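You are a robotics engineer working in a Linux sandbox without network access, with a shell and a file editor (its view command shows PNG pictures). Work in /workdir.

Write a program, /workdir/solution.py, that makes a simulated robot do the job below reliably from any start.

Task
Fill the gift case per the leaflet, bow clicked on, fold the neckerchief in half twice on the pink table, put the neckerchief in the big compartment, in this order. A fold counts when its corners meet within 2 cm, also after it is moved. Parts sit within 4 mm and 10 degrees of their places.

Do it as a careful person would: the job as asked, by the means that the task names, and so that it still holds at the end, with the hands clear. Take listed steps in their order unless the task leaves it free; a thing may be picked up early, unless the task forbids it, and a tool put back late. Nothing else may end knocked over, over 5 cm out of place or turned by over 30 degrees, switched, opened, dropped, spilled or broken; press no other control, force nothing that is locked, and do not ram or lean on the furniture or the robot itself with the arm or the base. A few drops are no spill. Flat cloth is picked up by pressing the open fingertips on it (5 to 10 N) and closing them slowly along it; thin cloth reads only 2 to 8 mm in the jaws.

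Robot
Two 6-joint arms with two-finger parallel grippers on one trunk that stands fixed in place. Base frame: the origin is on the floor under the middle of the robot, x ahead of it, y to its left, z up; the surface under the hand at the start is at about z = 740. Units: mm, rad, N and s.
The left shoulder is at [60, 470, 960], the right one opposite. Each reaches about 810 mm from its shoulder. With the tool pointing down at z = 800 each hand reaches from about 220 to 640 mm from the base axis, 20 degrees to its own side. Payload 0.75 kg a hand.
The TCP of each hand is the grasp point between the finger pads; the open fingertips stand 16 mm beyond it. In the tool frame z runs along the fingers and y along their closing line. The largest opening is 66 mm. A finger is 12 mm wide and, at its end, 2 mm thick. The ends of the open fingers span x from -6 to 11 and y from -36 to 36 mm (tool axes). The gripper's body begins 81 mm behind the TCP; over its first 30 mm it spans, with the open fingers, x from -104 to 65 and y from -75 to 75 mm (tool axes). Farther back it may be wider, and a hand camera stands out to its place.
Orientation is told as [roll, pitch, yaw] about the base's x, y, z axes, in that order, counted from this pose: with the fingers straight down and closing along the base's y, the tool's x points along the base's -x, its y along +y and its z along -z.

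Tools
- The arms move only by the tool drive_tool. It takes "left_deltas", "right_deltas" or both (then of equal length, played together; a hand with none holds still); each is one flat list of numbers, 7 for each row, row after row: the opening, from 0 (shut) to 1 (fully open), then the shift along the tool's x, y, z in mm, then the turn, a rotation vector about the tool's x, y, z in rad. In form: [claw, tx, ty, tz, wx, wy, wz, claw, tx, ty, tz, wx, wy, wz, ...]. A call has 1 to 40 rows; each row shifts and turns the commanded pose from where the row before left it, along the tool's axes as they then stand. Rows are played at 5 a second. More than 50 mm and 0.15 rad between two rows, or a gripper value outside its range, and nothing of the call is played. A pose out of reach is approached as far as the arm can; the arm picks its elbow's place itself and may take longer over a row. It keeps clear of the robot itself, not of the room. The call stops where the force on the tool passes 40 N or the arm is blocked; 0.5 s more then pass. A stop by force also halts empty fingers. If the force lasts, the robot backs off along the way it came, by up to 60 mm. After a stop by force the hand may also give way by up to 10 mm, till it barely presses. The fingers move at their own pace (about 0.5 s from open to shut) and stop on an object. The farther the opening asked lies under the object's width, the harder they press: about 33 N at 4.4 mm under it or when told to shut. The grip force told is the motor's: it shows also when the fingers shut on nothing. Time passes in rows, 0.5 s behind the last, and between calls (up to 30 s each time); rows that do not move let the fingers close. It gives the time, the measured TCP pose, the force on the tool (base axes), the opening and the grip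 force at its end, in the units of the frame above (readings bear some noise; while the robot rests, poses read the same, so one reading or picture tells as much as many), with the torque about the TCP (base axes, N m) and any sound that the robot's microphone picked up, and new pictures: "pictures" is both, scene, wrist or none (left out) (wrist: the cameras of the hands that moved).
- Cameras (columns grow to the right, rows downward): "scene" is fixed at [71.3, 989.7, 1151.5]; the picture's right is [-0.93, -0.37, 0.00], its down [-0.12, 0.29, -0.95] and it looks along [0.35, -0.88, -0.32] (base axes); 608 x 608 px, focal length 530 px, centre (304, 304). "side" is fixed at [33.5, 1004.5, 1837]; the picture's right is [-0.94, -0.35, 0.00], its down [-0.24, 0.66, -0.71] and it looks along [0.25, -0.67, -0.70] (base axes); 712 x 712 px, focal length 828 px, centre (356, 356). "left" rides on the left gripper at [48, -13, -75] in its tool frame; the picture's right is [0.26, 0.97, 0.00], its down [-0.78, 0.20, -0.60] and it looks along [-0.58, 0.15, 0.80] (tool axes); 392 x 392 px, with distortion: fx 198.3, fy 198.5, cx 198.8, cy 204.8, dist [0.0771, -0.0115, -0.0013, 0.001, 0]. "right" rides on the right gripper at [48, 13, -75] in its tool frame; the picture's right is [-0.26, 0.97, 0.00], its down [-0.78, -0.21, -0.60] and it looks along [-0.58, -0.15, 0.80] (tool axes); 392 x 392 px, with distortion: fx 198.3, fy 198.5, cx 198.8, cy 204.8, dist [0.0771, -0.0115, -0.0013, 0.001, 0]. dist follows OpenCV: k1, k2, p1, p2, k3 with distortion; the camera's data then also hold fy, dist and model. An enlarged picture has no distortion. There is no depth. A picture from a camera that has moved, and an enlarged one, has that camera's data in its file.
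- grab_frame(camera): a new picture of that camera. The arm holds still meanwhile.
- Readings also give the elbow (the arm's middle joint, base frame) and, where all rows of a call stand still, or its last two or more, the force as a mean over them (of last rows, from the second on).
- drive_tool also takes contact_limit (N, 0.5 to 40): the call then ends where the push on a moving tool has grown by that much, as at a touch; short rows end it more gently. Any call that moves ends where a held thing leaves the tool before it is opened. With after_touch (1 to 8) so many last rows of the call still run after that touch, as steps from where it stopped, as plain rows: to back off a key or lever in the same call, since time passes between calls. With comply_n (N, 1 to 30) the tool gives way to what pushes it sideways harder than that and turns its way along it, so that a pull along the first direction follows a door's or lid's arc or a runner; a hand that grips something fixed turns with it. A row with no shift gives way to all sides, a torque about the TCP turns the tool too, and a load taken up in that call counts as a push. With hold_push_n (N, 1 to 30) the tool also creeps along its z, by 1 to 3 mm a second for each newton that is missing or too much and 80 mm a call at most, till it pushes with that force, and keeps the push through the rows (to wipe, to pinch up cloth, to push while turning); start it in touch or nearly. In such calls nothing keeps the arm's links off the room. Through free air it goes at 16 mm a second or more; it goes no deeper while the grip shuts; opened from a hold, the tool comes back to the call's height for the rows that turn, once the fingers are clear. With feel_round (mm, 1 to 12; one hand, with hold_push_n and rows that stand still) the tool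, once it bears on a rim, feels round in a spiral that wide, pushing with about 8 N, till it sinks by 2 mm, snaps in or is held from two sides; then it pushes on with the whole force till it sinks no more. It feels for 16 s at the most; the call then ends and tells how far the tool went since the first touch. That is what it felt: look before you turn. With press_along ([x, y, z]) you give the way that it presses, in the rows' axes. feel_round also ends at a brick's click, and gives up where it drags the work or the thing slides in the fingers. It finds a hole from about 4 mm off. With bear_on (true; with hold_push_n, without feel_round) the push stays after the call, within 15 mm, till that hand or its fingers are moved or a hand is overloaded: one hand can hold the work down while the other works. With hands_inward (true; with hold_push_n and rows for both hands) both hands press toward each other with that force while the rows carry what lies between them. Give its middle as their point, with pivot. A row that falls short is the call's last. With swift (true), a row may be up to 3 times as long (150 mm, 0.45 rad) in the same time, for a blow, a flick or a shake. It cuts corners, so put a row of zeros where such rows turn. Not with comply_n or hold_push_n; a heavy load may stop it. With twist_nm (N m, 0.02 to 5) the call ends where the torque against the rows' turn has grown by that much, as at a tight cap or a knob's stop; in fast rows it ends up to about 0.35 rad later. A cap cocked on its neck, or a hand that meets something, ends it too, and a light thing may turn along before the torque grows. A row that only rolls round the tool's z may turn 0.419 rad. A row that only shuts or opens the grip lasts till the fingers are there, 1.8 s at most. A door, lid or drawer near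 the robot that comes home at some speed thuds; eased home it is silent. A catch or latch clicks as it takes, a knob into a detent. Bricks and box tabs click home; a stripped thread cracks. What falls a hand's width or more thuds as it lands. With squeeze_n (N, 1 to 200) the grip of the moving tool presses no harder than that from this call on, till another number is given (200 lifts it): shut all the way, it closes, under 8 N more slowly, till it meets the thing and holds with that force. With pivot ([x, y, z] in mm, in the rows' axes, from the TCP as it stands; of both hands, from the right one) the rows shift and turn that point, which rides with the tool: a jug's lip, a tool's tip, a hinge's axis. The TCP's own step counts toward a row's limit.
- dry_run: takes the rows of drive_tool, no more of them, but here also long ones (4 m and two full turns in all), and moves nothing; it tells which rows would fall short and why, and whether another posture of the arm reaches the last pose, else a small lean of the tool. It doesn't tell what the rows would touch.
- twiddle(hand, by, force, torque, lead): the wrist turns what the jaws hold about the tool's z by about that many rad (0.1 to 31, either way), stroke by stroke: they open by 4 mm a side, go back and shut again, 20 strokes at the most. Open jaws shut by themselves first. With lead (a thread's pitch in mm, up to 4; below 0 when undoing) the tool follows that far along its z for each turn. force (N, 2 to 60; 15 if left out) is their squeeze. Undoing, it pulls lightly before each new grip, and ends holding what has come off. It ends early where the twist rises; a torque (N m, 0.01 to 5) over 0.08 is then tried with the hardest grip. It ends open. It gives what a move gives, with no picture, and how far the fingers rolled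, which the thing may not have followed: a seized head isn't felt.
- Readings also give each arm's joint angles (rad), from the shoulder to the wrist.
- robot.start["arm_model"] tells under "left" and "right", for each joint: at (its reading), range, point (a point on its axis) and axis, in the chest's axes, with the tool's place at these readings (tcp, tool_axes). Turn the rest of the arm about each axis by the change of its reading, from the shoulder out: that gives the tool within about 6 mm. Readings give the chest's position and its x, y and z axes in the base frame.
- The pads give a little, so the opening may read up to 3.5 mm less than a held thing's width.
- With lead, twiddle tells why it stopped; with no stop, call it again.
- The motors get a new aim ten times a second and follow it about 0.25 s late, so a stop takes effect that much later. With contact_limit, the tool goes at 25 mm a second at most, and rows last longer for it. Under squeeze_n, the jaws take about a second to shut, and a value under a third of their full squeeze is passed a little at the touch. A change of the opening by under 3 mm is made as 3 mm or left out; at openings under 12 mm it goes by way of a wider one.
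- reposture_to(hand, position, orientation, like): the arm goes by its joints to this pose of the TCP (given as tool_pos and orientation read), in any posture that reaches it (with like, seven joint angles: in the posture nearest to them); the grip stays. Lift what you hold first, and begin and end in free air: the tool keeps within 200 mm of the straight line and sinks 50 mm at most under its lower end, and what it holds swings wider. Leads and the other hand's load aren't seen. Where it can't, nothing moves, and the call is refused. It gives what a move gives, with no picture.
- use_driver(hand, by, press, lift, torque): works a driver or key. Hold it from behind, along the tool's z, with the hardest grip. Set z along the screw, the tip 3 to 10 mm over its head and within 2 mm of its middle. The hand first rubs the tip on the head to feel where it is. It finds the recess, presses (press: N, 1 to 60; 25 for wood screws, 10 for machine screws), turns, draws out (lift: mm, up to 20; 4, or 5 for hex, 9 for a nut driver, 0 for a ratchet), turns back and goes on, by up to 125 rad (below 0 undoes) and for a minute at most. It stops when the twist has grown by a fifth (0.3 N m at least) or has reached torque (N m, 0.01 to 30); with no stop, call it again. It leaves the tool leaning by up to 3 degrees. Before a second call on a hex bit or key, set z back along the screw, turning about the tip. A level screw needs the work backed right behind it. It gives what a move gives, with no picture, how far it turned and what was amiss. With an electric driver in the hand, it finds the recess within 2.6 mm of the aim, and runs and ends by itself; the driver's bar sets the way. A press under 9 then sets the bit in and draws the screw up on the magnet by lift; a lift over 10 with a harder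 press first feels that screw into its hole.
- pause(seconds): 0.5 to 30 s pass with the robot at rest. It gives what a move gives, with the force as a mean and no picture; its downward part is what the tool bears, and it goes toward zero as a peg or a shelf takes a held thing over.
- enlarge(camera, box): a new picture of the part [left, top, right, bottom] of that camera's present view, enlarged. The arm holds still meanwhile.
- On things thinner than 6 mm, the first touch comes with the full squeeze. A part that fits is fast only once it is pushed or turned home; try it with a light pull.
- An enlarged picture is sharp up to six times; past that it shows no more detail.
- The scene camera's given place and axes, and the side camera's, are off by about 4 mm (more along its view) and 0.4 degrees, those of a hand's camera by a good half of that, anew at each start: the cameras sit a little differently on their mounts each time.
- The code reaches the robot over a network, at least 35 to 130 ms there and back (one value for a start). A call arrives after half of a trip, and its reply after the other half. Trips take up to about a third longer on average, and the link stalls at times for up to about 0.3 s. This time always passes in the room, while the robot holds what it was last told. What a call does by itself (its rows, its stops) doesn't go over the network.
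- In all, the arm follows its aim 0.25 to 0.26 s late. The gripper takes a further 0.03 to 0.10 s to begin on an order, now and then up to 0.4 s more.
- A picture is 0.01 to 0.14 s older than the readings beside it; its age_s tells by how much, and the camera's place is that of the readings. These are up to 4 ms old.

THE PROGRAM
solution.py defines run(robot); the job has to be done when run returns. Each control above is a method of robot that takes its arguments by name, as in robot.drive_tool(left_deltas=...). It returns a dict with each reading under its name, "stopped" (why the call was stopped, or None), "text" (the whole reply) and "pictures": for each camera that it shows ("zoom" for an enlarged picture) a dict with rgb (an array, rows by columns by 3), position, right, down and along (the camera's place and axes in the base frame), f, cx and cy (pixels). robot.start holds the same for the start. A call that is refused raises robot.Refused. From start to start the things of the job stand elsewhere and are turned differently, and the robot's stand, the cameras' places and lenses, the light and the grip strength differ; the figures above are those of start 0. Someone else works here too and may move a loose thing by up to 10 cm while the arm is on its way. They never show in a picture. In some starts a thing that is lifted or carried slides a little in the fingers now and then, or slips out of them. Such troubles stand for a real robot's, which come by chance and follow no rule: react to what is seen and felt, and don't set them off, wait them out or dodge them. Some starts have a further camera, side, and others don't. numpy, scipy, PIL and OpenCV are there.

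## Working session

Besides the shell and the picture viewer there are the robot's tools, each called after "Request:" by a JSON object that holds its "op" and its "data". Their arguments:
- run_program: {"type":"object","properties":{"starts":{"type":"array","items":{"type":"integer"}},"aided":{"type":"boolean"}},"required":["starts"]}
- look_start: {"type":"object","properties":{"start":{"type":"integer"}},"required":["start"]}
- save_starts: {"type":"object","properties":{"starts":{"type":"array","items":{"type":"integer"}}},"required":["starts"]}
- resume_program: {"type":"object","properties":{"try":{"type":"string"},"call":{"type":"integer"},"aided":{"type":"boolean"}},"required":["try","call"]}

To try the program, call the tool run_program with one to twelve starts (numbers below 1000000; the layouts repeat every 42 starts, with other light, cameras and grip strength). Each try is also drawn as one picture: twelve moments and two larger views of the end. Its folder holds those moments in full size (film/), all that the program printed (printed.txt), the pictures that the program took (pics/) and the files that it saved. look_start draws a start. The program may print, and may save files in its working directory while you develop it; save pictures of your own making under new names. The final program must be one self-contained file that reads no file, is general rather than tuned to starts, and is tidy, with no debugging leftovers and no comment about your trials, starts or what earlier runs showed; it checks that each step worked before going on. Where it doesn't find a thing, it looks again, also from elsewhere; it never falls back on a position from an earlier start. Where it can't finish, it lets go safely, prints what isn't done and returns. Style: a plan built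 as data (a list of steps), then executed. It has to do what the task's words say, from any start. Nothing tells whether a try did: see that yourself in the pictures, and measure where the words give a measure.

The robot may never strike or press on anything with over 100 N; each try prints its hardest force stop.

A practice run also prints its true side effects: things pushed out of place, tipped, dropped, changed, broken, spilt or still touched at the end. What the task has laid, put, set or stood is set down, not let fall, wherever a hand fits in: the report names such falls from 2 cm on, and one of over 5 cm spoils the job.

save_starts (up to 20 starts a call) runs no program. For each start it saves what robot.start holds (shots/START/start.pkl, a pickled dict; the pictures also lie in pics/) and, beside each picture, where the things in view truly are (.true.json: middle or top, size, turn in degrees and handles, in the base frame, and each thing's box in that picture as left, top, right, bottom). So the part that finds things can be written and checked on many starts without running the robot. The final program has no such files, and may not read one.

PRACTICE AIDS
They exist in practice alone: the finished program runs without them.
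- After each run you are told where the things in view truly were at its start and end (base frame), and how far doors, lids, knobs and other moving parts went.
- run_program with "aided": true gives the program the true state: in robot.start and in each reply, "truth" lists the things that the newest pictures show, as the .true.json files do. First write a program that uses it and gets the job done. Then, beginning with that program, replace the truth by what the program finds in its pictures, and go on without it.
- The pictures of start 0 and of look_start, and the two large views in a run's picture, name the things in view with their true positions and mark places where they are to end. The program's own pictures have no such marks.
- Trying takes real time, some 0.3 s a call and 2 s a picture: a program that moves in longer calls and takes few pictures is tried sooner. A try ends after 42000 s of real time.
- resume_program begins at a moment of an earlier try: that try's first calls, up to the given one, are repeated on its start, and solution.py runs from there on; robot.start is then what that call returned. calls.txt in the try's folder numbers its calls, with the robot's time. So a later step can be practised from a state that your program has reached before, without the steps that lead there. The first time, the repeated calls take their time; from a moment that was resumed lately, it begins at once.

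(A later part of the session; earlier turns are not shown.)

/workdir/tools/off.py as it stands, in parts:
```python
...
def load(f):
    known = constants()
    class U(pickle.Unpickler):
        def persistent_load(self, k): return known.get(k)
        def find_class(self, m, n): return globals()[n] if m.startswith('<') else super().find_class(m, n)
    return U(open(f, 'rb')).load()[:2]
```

```bash
cd /workdir && awk '/PLAN greeting/{f=1} f' runs/156_start174/out.txt | awk '/PLAN (red )?bow/{exit} {print}' | cut -c1-200 | head -120
```

```text
372 PLAN greeting card 2.53
372 take greeting card left [-15.1  29.5 116.2  -9.3  68.6  -9.1] 35.00
379 candidate gift case [399.1  70.5 740. ] -0.00 0.76
381 candidate gift case [399.2  69.9 740. ] -0.00 0.89
381 candidate greeting card [288.3 373.7 767. ] -0.00 0.94
381 ERR greet [2.7 2.1 0. ] -0 MISSING []
384 settle 1 [ 1.5  0.6 -0.1] [ 1.6 -2.4 -2.1]
386 settle 0 [ 0.  -0.5  0.9] [7.4 0.5 0.2]
386 gripped 0.80 32.90 [0.6 0.4 3. ]
392 candidate gift case [399.2  70.3 740. ] -0.00 0.86
392 candidate greeting card [537.8  12.6 824.7] -0.00 0.84
392 held [-0.6 -0.2 -1.3  0.4  0.1  0.1]
392 ERR greet [ 0.4 -0.1 -0.3] -0 MISSING []
395 settle 1 [ 0.  -0.9  0.5] [-2.5  3.2 -1.1]
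400 entered [ 2.7  2.4 -1.5] [ 7.8 -4.9 -2.2]
400 candidate gift case [399.2  70.5 740. ] -0.00 0.83
400 candidate greeting card [541.5  16.5 803.3] -0.00 0.75
400 held [-1.8 -0.3 -3.8  0.3  0.1  0. ]
400 ERR greet [-0.9  2.8  1.3] 0 MISSING []
400 misfit [3.5 5.8 4.3] 0.27
400 RETRY greeting card
404 candidate gift case [399.3  70.5 740. ] -0.00 0.80
404 candidate greeting card [537.7  12.3 827.2] -0.00 0.72
404 held [-2.8 -0.3 -5.1  0.2  0.2 -0.1]
404 ERR greet [-1.8  4.4  1.2] -0 MISSING []
407 settle 1 [ 0.2 -0.4  2.5] [-2.9  5.3  4.1]
412 entered [ 1.8 -2.5  8.9] [ 6.9 -4.3  5.7]
412 RETRY greeting card
415 candidate gift case [399.4  70.4 740. ] -0.00 0.78
415 candidate greeting card [537.9  11.8 826.6] -0.00 0.67
415 candidate greeting card [538.1  11.4 828.8] -0.04 0.64
415 candidate greeting card [537.7  12.  826.6] -0.04 0.70
415 candidate greeting card [537.8  11.8 826.5] -0.07 0.70
415 held [-4.4 -0.3 -6.5  0.2 -0.  -0.2]
415 ERR greet [-3.7  5.9  1.6] -0 MISSING []
418 settle 1 [-0.7  0.1 -1.4] [ 2.8  0.9 -2.7]
424 entered [ 1.3  2.2 -1.9] [ 6.9 -4.  -0.9]
424 candidate gift case [399.2  70.5 740. ] -0.00 0.80
424 candidate greeting card [539.6  13.6 802.1] -0.00 0.74
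424 held [-4.1 -0.4 -6.8  0.2  0.  -0.2]
424 ERR greet [-2.8  5.8  2.1] 0 MISSING []
424 misfit [1.6 2.8 3.1] 0.18
424 RETRY greeting card
greeting card: its place is out of reach
426 TROUBLE its place is out of reach
430 candidate gift case [399.1  70.4 740. ] -0.00 0.67
430 candidate gift case [399.4  70.5 740. ] -0.04 0.67
430 candidate gift case [399.4  70.5 740. ] -0.04 0.67
430 candidate gift case [399.4  70.5 740. ] -0.07 0.67
430 candidate greeting card [285.3 268.7 793.9] -0.00 0.49
430 candidate greeting card [278.2 269.2 791.3] -0.04 0.91
430 held [ 0.1  0.1 -0.   0.2  0.2 -0.2]
430 ERR greet [0.5 1.7 0.3] 0 MISSING []
434 settle 2 [ 0.4  0.8 -0. ] [ 0.3  1.4 -3.7]
440 entered [1.4 0.2 0.4] [-0.5  0.4  1.3]
440 candidate gift case [399.3  70.4 740. ] -0.00 0.79
440 candidate greeting card [290.6 265.7 772.5] -0.00 0.91
440 held [ 0.2  0.1 -0.5  0.2  0.1 -0.3]
440 ERR greet [0.8 1.1 0.5] -0 MISSING []
440 misfit [2.1 0.1 5.5] 0.69
441 down [ 1.2 -0.9  0.5] [-2.   1.2  7.5] 
444 candidate gift case [399.3  70.4 740. ] -0.00 0.86
444 candidate greeting card [289.8 264.8 767.2] -0.00 0.94
444 SEATED greet True [ 1.3 -0.8  0.2] 0.12 true [-109.  248.    0.] yaw 0.0 tilt 0 case [395.0, 66.0] -90.0
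444 PLAN greeting card 2.58
444 take greeting card left [-29.8  34.4 105.5 -17.5  72.2 -19.6] 35.01
447 candidate gift case [399.3  70.2 740. ] -0.00 0.82
449 candidate gift case [399.2  70.5 740. ] -0.00 0.87
449 candidate greeting card [289.8 264.9 767.3] -0.00 0.94
449 ERR greet [0.9 1.4 0.3] -0 MISSING []
451 settle 0 [0.5 0.7 0.2] [-0.3 -0.   1.2]
452 settle 0 [ 0.3 -0.6 -0.6] [ 2.1 -5.   3.6]
452 gripped 0.80 33.00 [-0.3  2.1  5.1]
459 candidate gift case [399.3  70.3 740. ] -0.00 0.82
459 candidate greeting card [538.8  14.5 827.1] -0.00 0.79
459 held [-1.6 -0.2 -2.4  0.1  0.4 -0.3]
459 ERR greet [-0.9  1.6  1.1] -1 MISSING []
462 settle 1 [ 0.2 -0.8  2.2] [-0.7 -2.8 -3. ]
467 entered [-1.1 -0.2 -2.7] [ 4.4 -3.6 -1.5]
467 candidate gift case [400.   69.7 740. ] -0.00 0.82
467 candidate greeting card [537.3  12.7 801.6] -0.00 0.78
467 held [-2.3 -0.2 -3.7  0.1  0.6 -0.3]
467 ERR greet [-0.8  3.8  1.6] 0 MISSING []
467 misfit [-1.4  2.8  2.6] 0.39
467 RETRY greeting card
471 candidate gift case [400.   69.6 740. ] -0.00 0.80
471 candidate greeting card [538.4  13.8 824.6] -0.00 0.72
471 held [-4.5 -0.3 -6.3  0.1 -0.  -0.4]
471 ERR greet [-2.7  6.   1.6] 0 MISSING []
474 settle 1 [-0.3 -0.8 -0.6] [-2.   1.7 -2.4]
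479 entered [ 0.9  1.6 -1.3] [ 1.9  0.2 -1.9]
479 candidate gift case [399.9  69.7 740. ] -0.00 0.80
479 candidate greeting card [539.7  12.6 802.3] -0.00 0.76
479 held [-4.9 -0.4 -6.7  0.1  0.1 -0.4]
479 ERR greet [-3.3  6.8  1.3] 0 MISSING []
479 misfit [1.1 2.8 3.3] 0.22
479 RETRY greeting card
greeting card: its place is out of reach
481 TROUBLE its place is out of reach
485 candidate gift case [399.9  69.8 740. ] -0.00 0.64
485 candidate gift case [400.2  69.9 740. ] -0.04 0.64
485 candidate gift case [397.   69.8 740. ] -0.04 0.54
485 candidate gift case [396.8  69.8 740. ] -0.07 0.54
485 candidate greeting card [286.  267.9 793.3] -0.00 0.48
485 candidate greeting card [278.3 268.4 790.2] -0.04 0.93
485 held [-0.1  0.1  0.4  0.2  0.6 -0.3]
485 ERR greet [0.2 0.2 0.2] -0 MISSING []
488 settle 1 [-0.8  0.9 -0.3] [2.5 1.  0. ]
494 entered [ 1.6 -0.6 -0.1] [0.5 0.2 2.3]
494 candidate gift case [400.   69.7 740. ] -0.00 0.75
494 candidate greeting card [290.3 265.  772. ] -0.00 0.91
494 held [ 0.1  0.1  0.3  0.2  0.3 -0.3]
494 ERR greet [ 0.1  0.7 -0. ] 0 MISSING []
494 misfit [ 1.7 -0.6  5. ] 0.85
496 down [ 0.2 -0.2  0.6] [-1.5  2.8  5.2] 
498 candidate gift case [400.   69.7 740. ] -0.00 0.86
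498 candidate greeting card [289.1 265.3 767.2] -0.00 0.94
498 SEATED greet True [ 0.5 -0.3  0.2] 0.11 true [-110.  250.    0.] yaw 0.0 tilt 0 case [396.0, 65.0] -90.0
498 PLAN greeting card 2.64
498 take greeting card left [-28.8  37.5 102.3 -18.7  77.2 -18.6] 40.00
```

```bash
cd /workdir && sed -n 299,312p runs/156_start75/out.txt | cut -c1-200; ls runs/156_start75 runs/156_start75/film; grep -n "" runs/156_start75/calls.txt | awk 'NR>=312 && NR<=345' | cut -c1-200; cat tools/calls.py
```

```text
392 STEP draw the case nearer
392 CHECKPOINT step10 314
399 settle 0 [ 1.3 -0.4  2. ] [-1.1 -1.5  4.6]
411 candidate long rack [430.3 134.8 740. ] -0.00 0.06
411 candidate long rack [438.9 101.3 740. ] -0.04 0.81
411 PULLED long rack [19.6 40.5  0. ] [438.9 101.3] 0.00
415 settle 1 [-0.1 -0.6 -0.5] [-1.6 -0.6 -0.6]
423 candidate gift case [383.5 -33.2 740. ] -0.00 0.81
423 PULLED gift case [-8.8 19.1  0. ] [383.5 -33.2] 1.05
423 STEP greeting card
423 CHECKPOINT step11 336
426 PLAN greeting card inf
426 PLAN greeting card 0.66
426 take greeting card left [-41.8  14.9 131.1   0.   34.  -41.7] 0.00
runs/156_start75:
calls.txt
cp_step0.pkl
cp_step1.pkl
cp_step10.pkl
cp_step11.pkl
cp_step2.pkl
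cp_step3.pkl
cp_step4.pkl
cp_step5.pkl
cp_step6.pkl
cp_step7.pkl
cp_step8.pkl
cp_step9.pkl
film
film.png
log.pkl
moves.pkl
out.txt
pics
printed.txt
solution.py

runs/156_start75/film:
00_0s.png
01_41s.png
02_78s.png
03_114s.png
04_161s.png
05_226s.png
06_271s.png
07_347s.png
08_452s.png
09_521s.png
10_572s.png
11_631s.png
312:312 391.6 s enlarge
313:313 391.7 s enlarge
314:314 391.8 s enlarge
315:315 397.7 s drive_tool
316:316 398.9 s drive_tool
317:317 400.4 s drive_tool
318:318 401.4 s drive_tool
319:319 403.2 s drive_tool
320:320 406.4 s drive_tool
321:321 408.4 s drive_tool
322:322 411.1 s drive_tool
323:323 411.2 s enlarge
324:324 411.3 s enlarge
325:325 411.4 s enlarge
326:326 413.4 s drive_tool
327:327 414.3 s drive_tool
328:328 415.3 s drive_tool
329:329 416.6 s drive_tool
330:330 417.6 s drive_tool
331:331 419.6 s drive_tool
332:332 420.9 s drive_tool
333:333 423.3 s drive_tool
334:334 423.3 s enlarge
335:335 423.4 s enlarge
336:336 423.5 s enlarge
337:337 424.6 s drive_tool
338:338 426.2 s drive_tool
339:339 428.8 s drive_tool
340:340 428.9 s grab_frame
341:341 429.0 s grab_frame
342:342 429.1 s grab_frame
343:343 431.0 s drive_tool
344:344 431.1 s enlarge
345:345 431.2 s enlarge
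import pickle,sys,numpy as np
log=pickle.load(open('runs/%s/log.pkl'%sys.argv[1],'rb'))
for i in range(int(sys.argv[2]),int(sys.argv[3])):
    n,k,r=log[i]
    if 'left_opening' not in r:
        t=[u for u in r.get('truth') or [] if u['name']=='neckerchief']
        if t: print(i,n,np.array(t[0]['own_corners'])[:,2].astype(int)); 
        continue
    rows={s[0]:(len(k[s])//7,round(k[s][0]*66,1),round(k[s][-7]*66,1)) for s in k if s.endswith('deltas')}
    print(i,r['time_s'],n[:5],rows,k.get('squeeze_n',''),'L',r['left_opening'],r['left_finger_force'],'z',r['left_tool_pos'][2],'R',r['right_opening'],r['right_finger_force'],(r['stopped'] or '')[:50])
```

View /workdir/runs/156_start75/film.png

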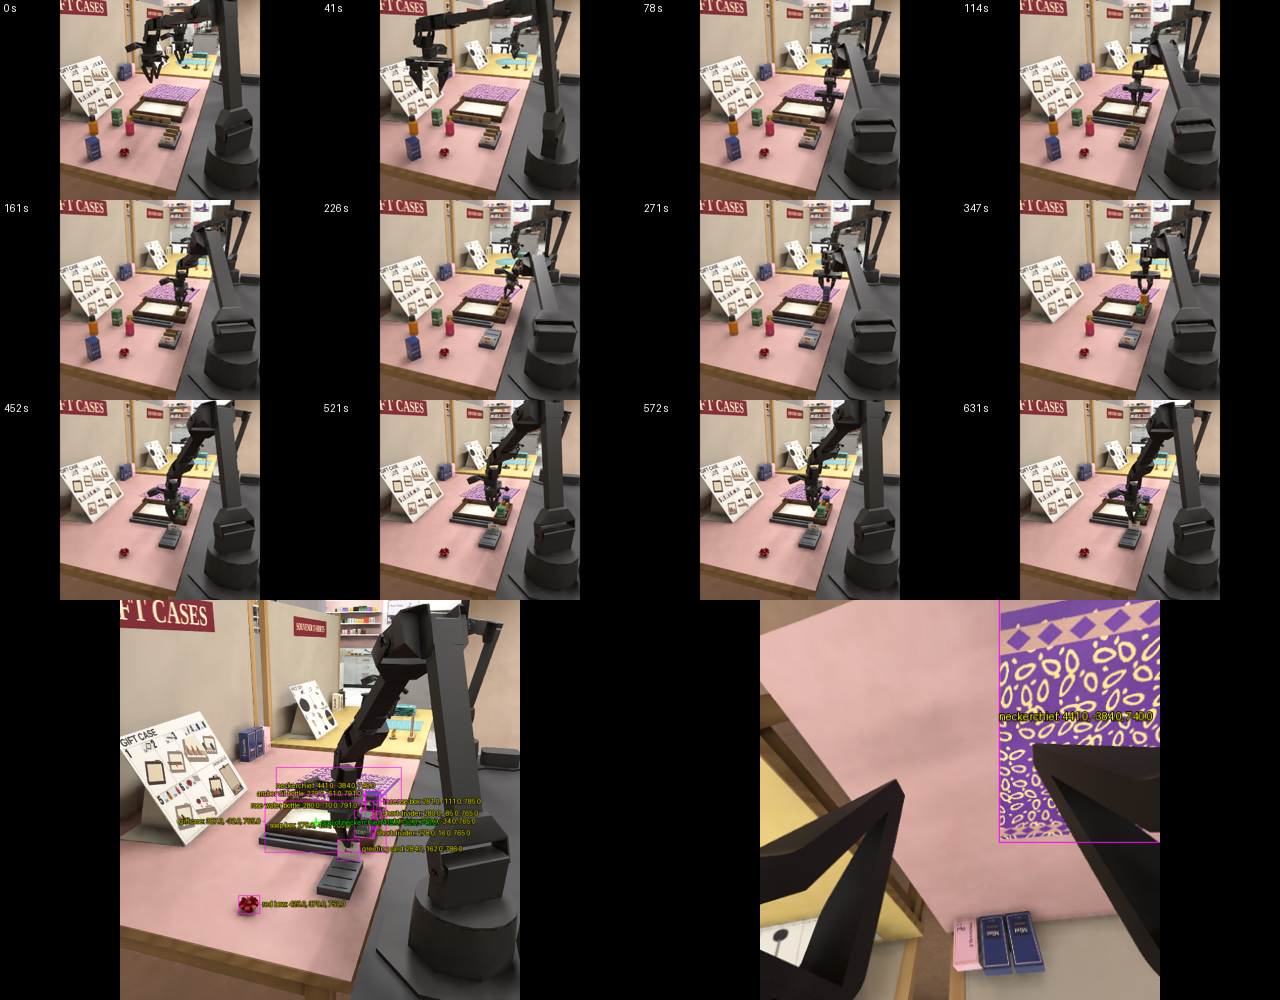

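```bash
cd /workdir && python3 - <<'E'
import pickle,numpy as np
log=pickle.load(open('runs/156_start75/log.pkl','rb'))
for i in range(314,334):
    n,k,r=log[i]
    if 'left_opening' in r: print(i,n,r['time_s'],r['left_tool_pos'],r['left_ft_force'],r['left_opening'],r['left_finger_force'],(r['stopped'] or '')[:60])
E
ls runs/156_start75/pics | sed -n '1,400p' | grep -E "^(31[2-4]|32[3-5]|33[4-6])"; ls runs/156_start174/pics | wc -l;  ls runs/156_start174/pics | head
```

```text
315 drive_tool 397.7 [422.0, 103.9, 797.9] [1.3, -0.4, 1.6] 52.6 0.0 
316 drive_tool 398.9 [421.0, 103.9, 791.4] [-0.6, 1.4, 2.4] 52.6 0.0 
317 drive_tool 400.4 [420.6, 102.6, 766.7] [0.8, -0.1, 2.0] 52.6 0.0 
318 drive_tool 401.4 [420.9, 104.1, 766.4] [-1.2, 2.0, 11.3] 35.8 33.0 
319 drive_tool 403.2 [421.8, 103.3, 765.7] [-25.6, 22.1, 15.9] 36.2 32.9 
320 drive_tool 406.4 [420.0, 104.7, 765.2] [15.4, -30.4, -15.4] 36.2 32.6 
321 drive_tool 408.4 [419.8, 104.8, 765.3] [-1.8, 1.2, -0.1] 47.0 0.0 
322 drive_tool 411.1 [421.1, 104.4, 837.8] [-0.3, 0.1, -1.9] 47.0 0.0 
326 drive_tool 413.4 [350.2, 54.1, 808.4] [0.6, 0.5, 0.6] 24.2 0.0 
327 drive_tool 414.3 [352.6, 55.6, 802.9] [0.8, -0.6, 2.0] 24.2 0.0 
328 drive_tool 415.3 [351.9, 56.9, 800.8] [2.5, -4.0, -0.5] 24.2 0.1 
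329 drive_tool 416.6 [352.0, 57.6, 779.4] [-0.2, -1.1, 0.6] 24.2 0.1 
330 drive_tool 417.6 [351.9, 57.6, 778.9] [0.6, -0.1, 3.0] 6.7 33.4 
331 drive_tool 419.6 [342.8, 72.5, 778.9] [4.6, -7.9, -4.3] 6.7 33.2 
332 drive_tool 420.9 [342.9, 72.7, 778.9] [-1.0, 0.9, 0.3] 17.8 0.1 
333 drive_tool 423.3 [342.0, 74.5, 835.7] [-0.3, 0.8, -2.9] 17.8 0.1 
313_scene.json
313_scene.png
314_side.json
314_side.png
334_zoom.json
334_zoom.png
335_zoom.json
335_zoom.png
336_zoom.json
336_zoom.png
612
000_left.json
000_left.png
000_right.json
000_right.png
000_scene.json
000_scene.png
000_side.json
000_side.png
006_right.json
006_right.png
```

```bash
cd /workdir && cat src/s8_parts.py src/s2_shapes.py
```

```text
# ---------------------------------------------------------------------------------------------
# The parts and how they are found
# ---------------------------------------------------------------------------------------------

QUARTER = np.pi / 2


def spins(count, span=2 * np.pi):
    return np.arange(count) * span / count


class Kind:
    """A sort of part.  It is held across its y axis, with the fingertips at the grip.

    A plate that lies flat is first taken by its edges: (width, turn of the hand, places along its x).
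    A printed part bears writing so far over its middle, and none as far the other way.
    """

    def __init__(self, name, shape, colour, symmetry, width, grip, squeeze,
                 rocking=0.002, edges=None, writing=0, fall=QUARTER):
        self.name, self.shape, self.colour, self.symmetry = name, shape, colour, symmetry
        self.width, self.grip, self.squeeze, self.edges, self.writing = width, grip, squeeze, edges, writing
        self.slip = np.array([1, 0.05 + 5 * rocking, 1, rocking, 0.025 + rocking, rocking])
        self.standing, self.lying = (raised(turn, -apply(turn, shape.points)[:, 2].min())
                                     for turn in (np.eye(4), frame(turn=(fall, 0, 0))))

    def lies_flat(self, pose):
        return bool(self.edges) and abs(pose[2, 1]) > 0.85

    def width_in(self, held):
        """How wide the part is between the fingers, given its pose in the hand."""
        return self.edges[0] if self.lies_flat(held) else self.width


LONG = Kind("long divider", LONG_DIVIDER, "ply", 2, 5, (22, 0, 2), 30, edges=(38, 0, (65, -65, 75, -75, 85, -85)))
SHORT = Kind("short divider", SHORT_DIVIDER, "ply", 2, 4, (0, 0, 2), 30, edges=(53, QUARTER, (0,)))
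GREETING = Kind("greeting card", CARD, "card", 2, 2, (0, 0, 3), 30, edges=(50, QUARTER, (0,)), writing=13)
SOAP = Kind("soap box", Shape([(centred(38, 38, 78), "green")]), "green", 4, 38, (0, 0, 15), 12, writing=-22.5)
INCENSE = Kind("incense box", Shape([(centred(38, 38, 78), "blue")]), "blue", 4, 38, (0, 0, 15), 12, writing=-22.5)
ROSE = Kind("rose water bottle", bottle("rose", "gold"), "rose", 24, 24.8, (0, 0, 25), 25)
AMBER = Kind("amber oil bottle", bottle("amber", "black"), "amber", 24, 24.8, (0, 0, 25), 25)
RIBBON = Kind("red bow", BOW, "red", 8, 38, (0, 0, -5), 25, rocking=0.04, fall=0.84)


# Fingertip places (ahead of the case, aside from it, height) and turns of the hand.
LOOKOUTS = ((-50, 40, 930, -0.2), (-120, -10, 865, -1.5), (40, 210, 980, -1.6), (50, 420, 990, -1.5),
            (-130, 250, 920, -1.0), (-60, 260, 980, 0.4))


def look_round(world, arm):
    """Views of this arm's half of the table; the case and the fingers in them calibrate the arm."""
    sign, case, views = np.sign(SHOULDERS[arm.side][1]), world.case.pose(), []
    make_way(world, arm)
    arm.grip = FULL_OPENING
    for x, y, z, yaw in LOOKOUTS:
        travel(world, arm, within_reach(arm, hand_at((case[0, 3] + x, case[1, 3] + sign * y, z), sign * yaw)))
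        view = world.picture(arm.side)
        world.track(world.case, [view], np.zeros(6))
        world.fit([view], arm.hand)
        views.append(view.keep())
    return views


def find_case(world):
    views = [world.first_views[name] for name in world.fixed_cameras + list(world.arms)]
    world.case = world.add("gift case", CASE)
    facing_leaflet = np.radians(np.arange(-80, 81, 10))
    for _ in range(2):
        candidates = TableMap(views).find(CASE, ["cream", "wood"], np.eye(4), facing_leaflet, 2)
        if world.identify(world.case, views[:-2], candidates * 3, on_table(20, 0.12)):
            return
        for arm in world.arms.values():
            park(world, arm)
        views = [world.picture(name) for name in world.fixed_cameras + list(world.arms)]
    raise Trouble("the gift case is not to be seen")


def free_slots(world, part):
    """The rack slots that the part can stand in, as (rack, pose in it)."""
    row = (-54, -18, 18, 54)
    shape, offsets = {LONG: (LONG_RACK, [0]), SHORT: (SHORT_RACK, row), GREETING: (SHORT_RACK, row)}.get(part.kind, (0, ()))
    taken = [other.pose() for other in world.parts if other is not part and other in world.things]
    slots = [(rack, frame((0, y, FLOOR - part.shape.low[2]))) for rack in world.racks if rack.shape is shape for y in offsets]
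    return [(rack, pose) for rack, pose in slots if all(norm((rack.pose() @ pose - other)[:3, 3]) > 15 for other in taken)]


def colour_share(world, views, part, pose):
    """How much of the part's colour shows where it would be seen at that pose."""
    seen = []
    for view in views:
        outline = Outline(view, part.shape, pose, world.scene(part) + view.arms, 60)
        if len(outline):
            inside = outline.pixels - 1.8 * outline.normals
            seen += list(view.chance(inside[None], part.kind.colour, "table")[0])
    return np.sum(seen) / (len(seen) + 10)


def loose_candidates(table, kind, level):
    """Where a part of that kind may stand or lie at that level, as (score, pose)."""
    yaws = spins(36 // kind.symmetry, 2 * np.pi / kind.symmetry)
    standing = table.find(kind.shape, [kind.colour], kind.standing, yaws, 4, level)
    if kind.symmetry in (4, 8):
        standing += [(score, pose @ yawed(np.pi / kind.symmetry)) for score, pose in standing[:1]]
    lying = table.find(kind.shape, [kind.colour], kind.lying, spins(36), 6, level)
    return standing + [(0.8 * score, pose) for score, pose in lying]


def find_part(world, part, table, levels=frozenset(LEVELS.values())):
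    """Searches the racks' slots, the whole table top and what lies at the given levels over it."""
    kind = part.kind
    taken = [other.pose()[:3, 3] for other in world.parts if other is not part and other in world.things]
    racked = [rack.pose() @ pose for rack, pose in free_slots(world, part)]
    racked = [(colour_share(world, table.views, part, pose) - 0.2, pose) for pose in racked]
    if racked and world.identify(part, table.views, [max(racked, key=lambda entry: entry[0])], on_table(1, 0.01)):
        return True
    loose = [(score, pose) for level in (0, *levels) for score, pose in loose_candidates(table, kind, level)
             if all(norm(pose[:2, 3] - place[:2]) > 20 for place in taken)
             and any(distance(arm, pose) < 780 for arm in world.arms.values())]
    return world.identify(part, table.views, loose, on_table(5, 0.3 if kind.symmetry == 4 else 0.12))


def read_writing(part, view):
    """Tells the top of a fallen part from its bottom."""
    pose, writing = part.pose(), part.kind.writing
    if writing and abs(pose[2, 1]) > 0.85:
        strip = block(np.arange(-10, 10, 0.5), [part.shape.high[1] * pose[2, 1]], np.arange(-2, 2, 0.5))
        right, wrong = (sample(view.rgb, view.project(apply(pose, strip + height * UP))[None])[..., 1].std()
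                        for height in (writing, -writing))
        note("WRITING", right, wrong)  # DEV
        if wrong > 1.5 * right:
            part.put(None, pose @ frame(turn=(0, np.pi, 0)), on_table(2, 0.05))
            raise Trouble("it lies the other way round")


def survey(world):
    world.racks, world.parts, world.things = [], [], []
    find_case(world)
    views = [world.first_views[name] for name in world.fixed_cameras]
    for side in ("right", "left"):
        views += look_round(world, world.arms[side])
    views[:len(world.fixed_cameras)] = [world.picture(name) for name in world.fixed_cameras]
    take_stock(world, views)


def search_for_parts(world):
    """Looks round again for the parts that have gone missing."""
    for side in ("left", "right"):
        missing = [part for part in world.parts if part not in world.things]
        if missing:
            views = look_round(world, world.arms[side]) + [world.picture(name) for name in world.fixed_cameras]
            table = TableMap(views, world.scene()[2:])
            for part in missing:
                find_part(world, part, table)


def take_stock(world, views):
    table = TableMap(views, world.scene()[2:])
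    for name, shape, colour, yaws, spread in (("leaflet", LEAFLET, "paper", np.radians(np.arange(-40, 41, 4)), 15),
                                              ("long rack", LONG_RACK, "rack", spins(18, np.pi), 6),
                                              ("short rack", SHORT_RACK, "rack", spins(18, np.pi), 6),
                                              ("neckerchief", CLOTH, "purple", spins(15, QUARTER), 8)):
        node = world.add(name, shape)
        if shape is CLOTH:
            world.cloth, node.layers = node, 1
        candidates = table.find(LEAFLET_FOOT if shape is LEAFLET else shape, [colour], np.eye(4), yaws)
        if not world.identify(node, views, candidates, on_table(spread, 0.08)):
            note("MISSING", name)  # DEV
            continue
        if colour == "rack":
            world.racks.append(node)
        table = TableMap(views, world.scene()[2:])
        node.loosen(on_table(0.5, 0.003))
    for kind in (SOAP, INCENSE, ROSE, AMBER, RIBBON, SHORT, SHORT, SHORT, GREETING, LONG):
        part = world.add(kind.name, kind.shape)
        part.kind, part.place = kind, None
        world.parts.append(part)
        find_part(world, part, table, levels=())
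    compare(world)  # DEV


# ---------------------------------------------------------------------------------------------
# What things look like
# ---------------------------------------------------------------------------------------------

# Mean and spread of (red over green, blue over green, brightness), as logarithms, in a picture
# that is balanced on the table top.
TABLE_RGB = np.array([195.0, 152.0, 143.0])
COLOURS = {
    "table": ((0.23, -0.055, -0.08), (0.04, 0.035, 0.2)),
    "wood": ((0.28, -0.19, -1.0), (0.075, 0.05, 0.27)),
    "cream": ((0.055, -0.125, 0.15), (0.035, 0.04, 0.2)),
    "gold": ((0.29, -0.7, -0.55), (0.08, 0.14, 0.35)),
    "rack": ((0.04, -0.01, -0.72), (0.06, 0.035, 0.35)),
    "ply": ((0.24, -0.34, -0.4), (0.05, 0.055, 0.4)),
    "card": ((0.085, -0.1, -0.2), (0.05, 0.04, 0.3)),
    "black": ((0.09, -0.06, -1.28), (0.06, 0.04, 0.25)),
    "green": ((-0.22, -0.28, -0.6), (0.16, 0.08, 0.3)),
    "blue": ((-0.04, 0.32, -0.75), (0.14, 0.14, 0.3)),
    "rose": ((0.9, 0.25, -0.62), (0.2, 0.09, 0.25)),
    "amber": ((0.47, -0.92, -0.7), (0.1, 0.22, 0.25)),
    "red": ((1.08, 0.1, -0.95), (0.28, 0.08, 0.35)),
    "paper": ((0.05, -0.07, 0.18), (0.04, 0.045, 0.2)),
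    "purple": ((0.31, 0.32, -0.2), (0.09, 0.2, 0.25)),
}
PALE = {"cream", "card", "paper"}


def block(xs, ys, zs):
    return np.array(list(itertools.product(xs, ys, zs)), float)


def wall(xs, ys, height, radius):
    """A block whose top and upright edges are rounded."""
    points = []
    for rise, swing in itertools.product(np.radians([0, 30, 60, 90]), np.radians([0, 45, 90])):
        dx, dy, dz = radius * (1 - np.array([np.cos(rise) * np.cos(swing), np.cos(rise) * np.sin(swing),
                                             np.sin(rise)]))
        points.append(block((xs[0] + dx, xs[1] - dx), (ys[0] + dy, ys[1] - dy), (0, height - dz)))
    return np.vstack(points)


def turned(profile, centre=(0, 0), sides=20):
    """A round solid from (radius, height) pairs."""
    angles = np.arange(sides) * 2 * np.pi / sides
    return np.array([(centre[0] + r * np.cos(a), centre[1] + r * np.sin(a), z) for r, z in profile for a in angles])


class Shape:
    """A union of convex solids, each given as (corner points, colour name or None)."""

    def __init__(self, solids):
        self.points = np.vstack([points for points, _ in solids])
        self.colours = np.array([colour or "" for _, colour in solids], "U8")
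        self.low, self.high = self.points.min(0), self.points.max(0)
        self.middle, self.radius = (self.low + self.high) / 2, norm(self.high - self.low) / 2
        planes, edges, self.first_planes, first_point = [], [], [], 0
        for solid, (points, _) in enumerate(solids):
            hull = ConvexHull(points)
            _, firsts, faces = np.unique(hull.equations.round(5) + 0.0, axis=0, return_index=True,
                                         return_inverse=True)
            faces = faces.ravel() + len(planes)
            self.first_planes.append(len(planes))
            planes += list(hull.equations[firsts])
            for (face, corner), other in np.ndenumerate(hull.neighbors):
                if faces[face] < faces[other]:
                    ends = np.delete(hull.simplices[face], corner) + first_point
                    edges.append([*ends, faces[face], faces[other], solid])
            first_point += len(points)
        self.planes, self.edges = np.array(planes), np.array(edges)

    def distances(self, points):
        """From each point to each solid; negative inside, too small off its corners."""
        return np.maximum.reduceat(points @ self.planes[:, :3].T + self.planes[:, 3], self.first_planes, 1)

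    def cast(self, origin, rays):
        """How far each ray goes till it meets a solid, and which one that is."""
        slopes = rays @ self.planes[:, :3].T + 1e-12
        reach = -(self.planes[:, :3] @ origin + self.planes[:, 3]) / slopes
        enter = np.maximum.reduceat(np.where(slopes < 0, reach, -np.inf), self.first_planes, 1)
        leave = np.minimum.reduceat(np.where(slopes > 0, reach, np.inf), self.first_planes, 1)
        enter[(enter >= leave) | (enter <= 0)] = np.inf
        return enter.min(1), enter.argmin(1)


def centred(x, y, z):
    return block((-x / 2, x / 2), (-y / 2, y / 2), (-z / 2, z / 2))


def sheet(length, width):
    return Shape([(centred(length, width, 1.1) + 0.55 * UP, "purple")])


def bottle(liquid, cap):
    return Shape([(turned([(19, -45), (19, 12.5), (12, 20)]), liquid),
                  (turned([(12.4, 20), (12.4, 42.5), (11.7, 44.3), (10, 45)]), cap)])


def petal(profile, width, eighths):
    """A flat solid from (radius, height) pairs, turned by so many eighths of a circle."""
    return apply(yawed(eighths * np.pi / 4), [(r, y, z) for r, z in profile for y in (-width / 2, width / 2)])


def fingers(opening):
    """Both fingers in the tool frame."""
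    blade = np.vstack([block((-0.65, 9.7), (0, 0.25), (16,)), block((20.1,), (3.7, 22.5), (-35,)),
                       block((-25.9,), (7, 11), (-55,))])
    knuckle = np.vstack([block((21.4 + 7.1 * np.cos(a),), (9.6, 25), (-48.8 + 7.1 * np.sin(a),))
                         for a in np.radians([-10, 20, 50, 80, 110, 150, 200])])
    root = np.vstack([block((28.2,), (9.1, 26), (-49.8,)), block((-29,), (6, 25), (-55, -70)),
                      block((23,), (9.1, 27), (-70,))])
    return Shape([((points + (0, opening / 2, 0)) * (1, side, 1), colour) for side in (1, -1)
                  for points, colour in ((blade, "black"), (knuckle, "black"), (root, None))])


# The case's frame lies on the table under its middle; x points to the wall with pin and clip.
FLOOR, RIM, PIN_X, CLIP_Y = 6.0, 36.0, 138.6, -60.0
CASE = Shape([(block((-135, 135), (-100, 100), (0, FLOOR)), "cream"),
              (wall((-142, -135), (-107, 107), RIM, 2.5), "wood"), (wall((135, 142), (-107, 107), RIM, 2.5), "wood"),
              (wall((-142, 142), (-107, -100), RIM, 2.5), "wood"), (wall((-142, 142), (100, 107), RIM, 2.5), "wood"),
              (turned([(2.5, RIM), (2.5, 43), (1.5, 44)], (PIN_X, 0), 12), "gold"),
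              (block((135, 142), (-89, -31), (RIM, 50)), "gold")]
             + [(block((-135, -131), (y + 2.4 * s, y + 5.4 * s), (FLOOR, 34)), "wood")
                for y in (-50, 0, 50) for s in (1, -1)]
             + [(block((-79 + 2.9 * s, -79 + 5.9 * s), (96 * end, 100 * end), (FLOOR, 34)), "wood")
                for end in (1, -1) for s in (1, -1)])
LONG_RACK = Shape([(block((-110, 110), (-18, 18), (0, 18)), "rack")])
SHORT_RACK = Shape([(block((-34, 34), (-66, 66), (0, 18)), "rack")])
LEVELS = {CASE: FLOOR, LONG_RACK: 18, SHORT_RACK: 18}  # where a part that falls on them comes to rest
LEAFLET = Shape([(np.vstack([block((0, 5), (-210, 210), (0,)), block((122, 127), (-210, 210), (265,))]), "paper"),
                 (np.vstack([block((8, 193), (-170, 170), (0,)), block((118,), (-170, 170), (230,))]), None)])
LEAFLET_FOOT = Shape([(block((0, 16), (-210, 210), (0, 10)), "paper")])
TABLE = Shape([(block((205, 955), (-900, 900), (TABLE_Z - 40, TABLE_Z)), "table")])
STAND = Shape([(block((-300, 160), (-700, 700), (760, 840)), None)])

# Each loose part's frame lies in its middle.
LONG_DIVIDER = Shape([(centred(199, 5, 38), "ply")]
                     + [(block((x - 5.4, x + 5.4), (2.5 * face, 6.5 * face), (-19, 9)), "wood")
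                        for x in (-50, 0, 50) for face in (1, -1)])
SHORT_DIVIDER = Shape([(centred(53, 4, 38), "ply")])
CLOTH = sheet(340, 340)
CARD = Shape([(centred(50, 2, 42), "card")])
BOW = Shape([(turned([(8.1, -12), (8.1, 0)]), "red")]
            + [(petal([(3, 1.5), (12.5, -1.9), (16.5, -0.4), (19.2, 2.6), (17.8, 5), (13.4, 4.7)], 8.2, k), "red")
               for k in range(8)]
            + [(petal([(3, 0), (14.4, 0.4), (15.4, 9.6), (13.9, 13), (7.8, 14.8), (0, 9.8)], 0.6, k + 0.5), "red")
               for k in range(8)])

# The rail that the fingers run on, and the arm's bulk, by the link that carries it.
RAIL = block((-20, 20), (-75, 75), (-70, -85, -100))
ARM_SHAPES = {1: Shape([(block((-35, 35), (-50, 50), (-120, 80)), None), (block((-20, 20), (-25, 25), (0, 300)), None)]),
              3: Shape([(block((-28, 28), (-48, 48), (-25, 110)), None), (block((-24, 24), (-30, 30), (110, 315)), None)]),
              5: Shape([(block((-33, 33), (-80, 80), (-102, -70)), None), (block((-28, 28), (-32, 32), (-205, -102)), None),
                        (block((-118, -25), (-26, 26), (-148, -97)), None), (block((49, 70), (-25, 25), (-102, -76)), None)])}
```

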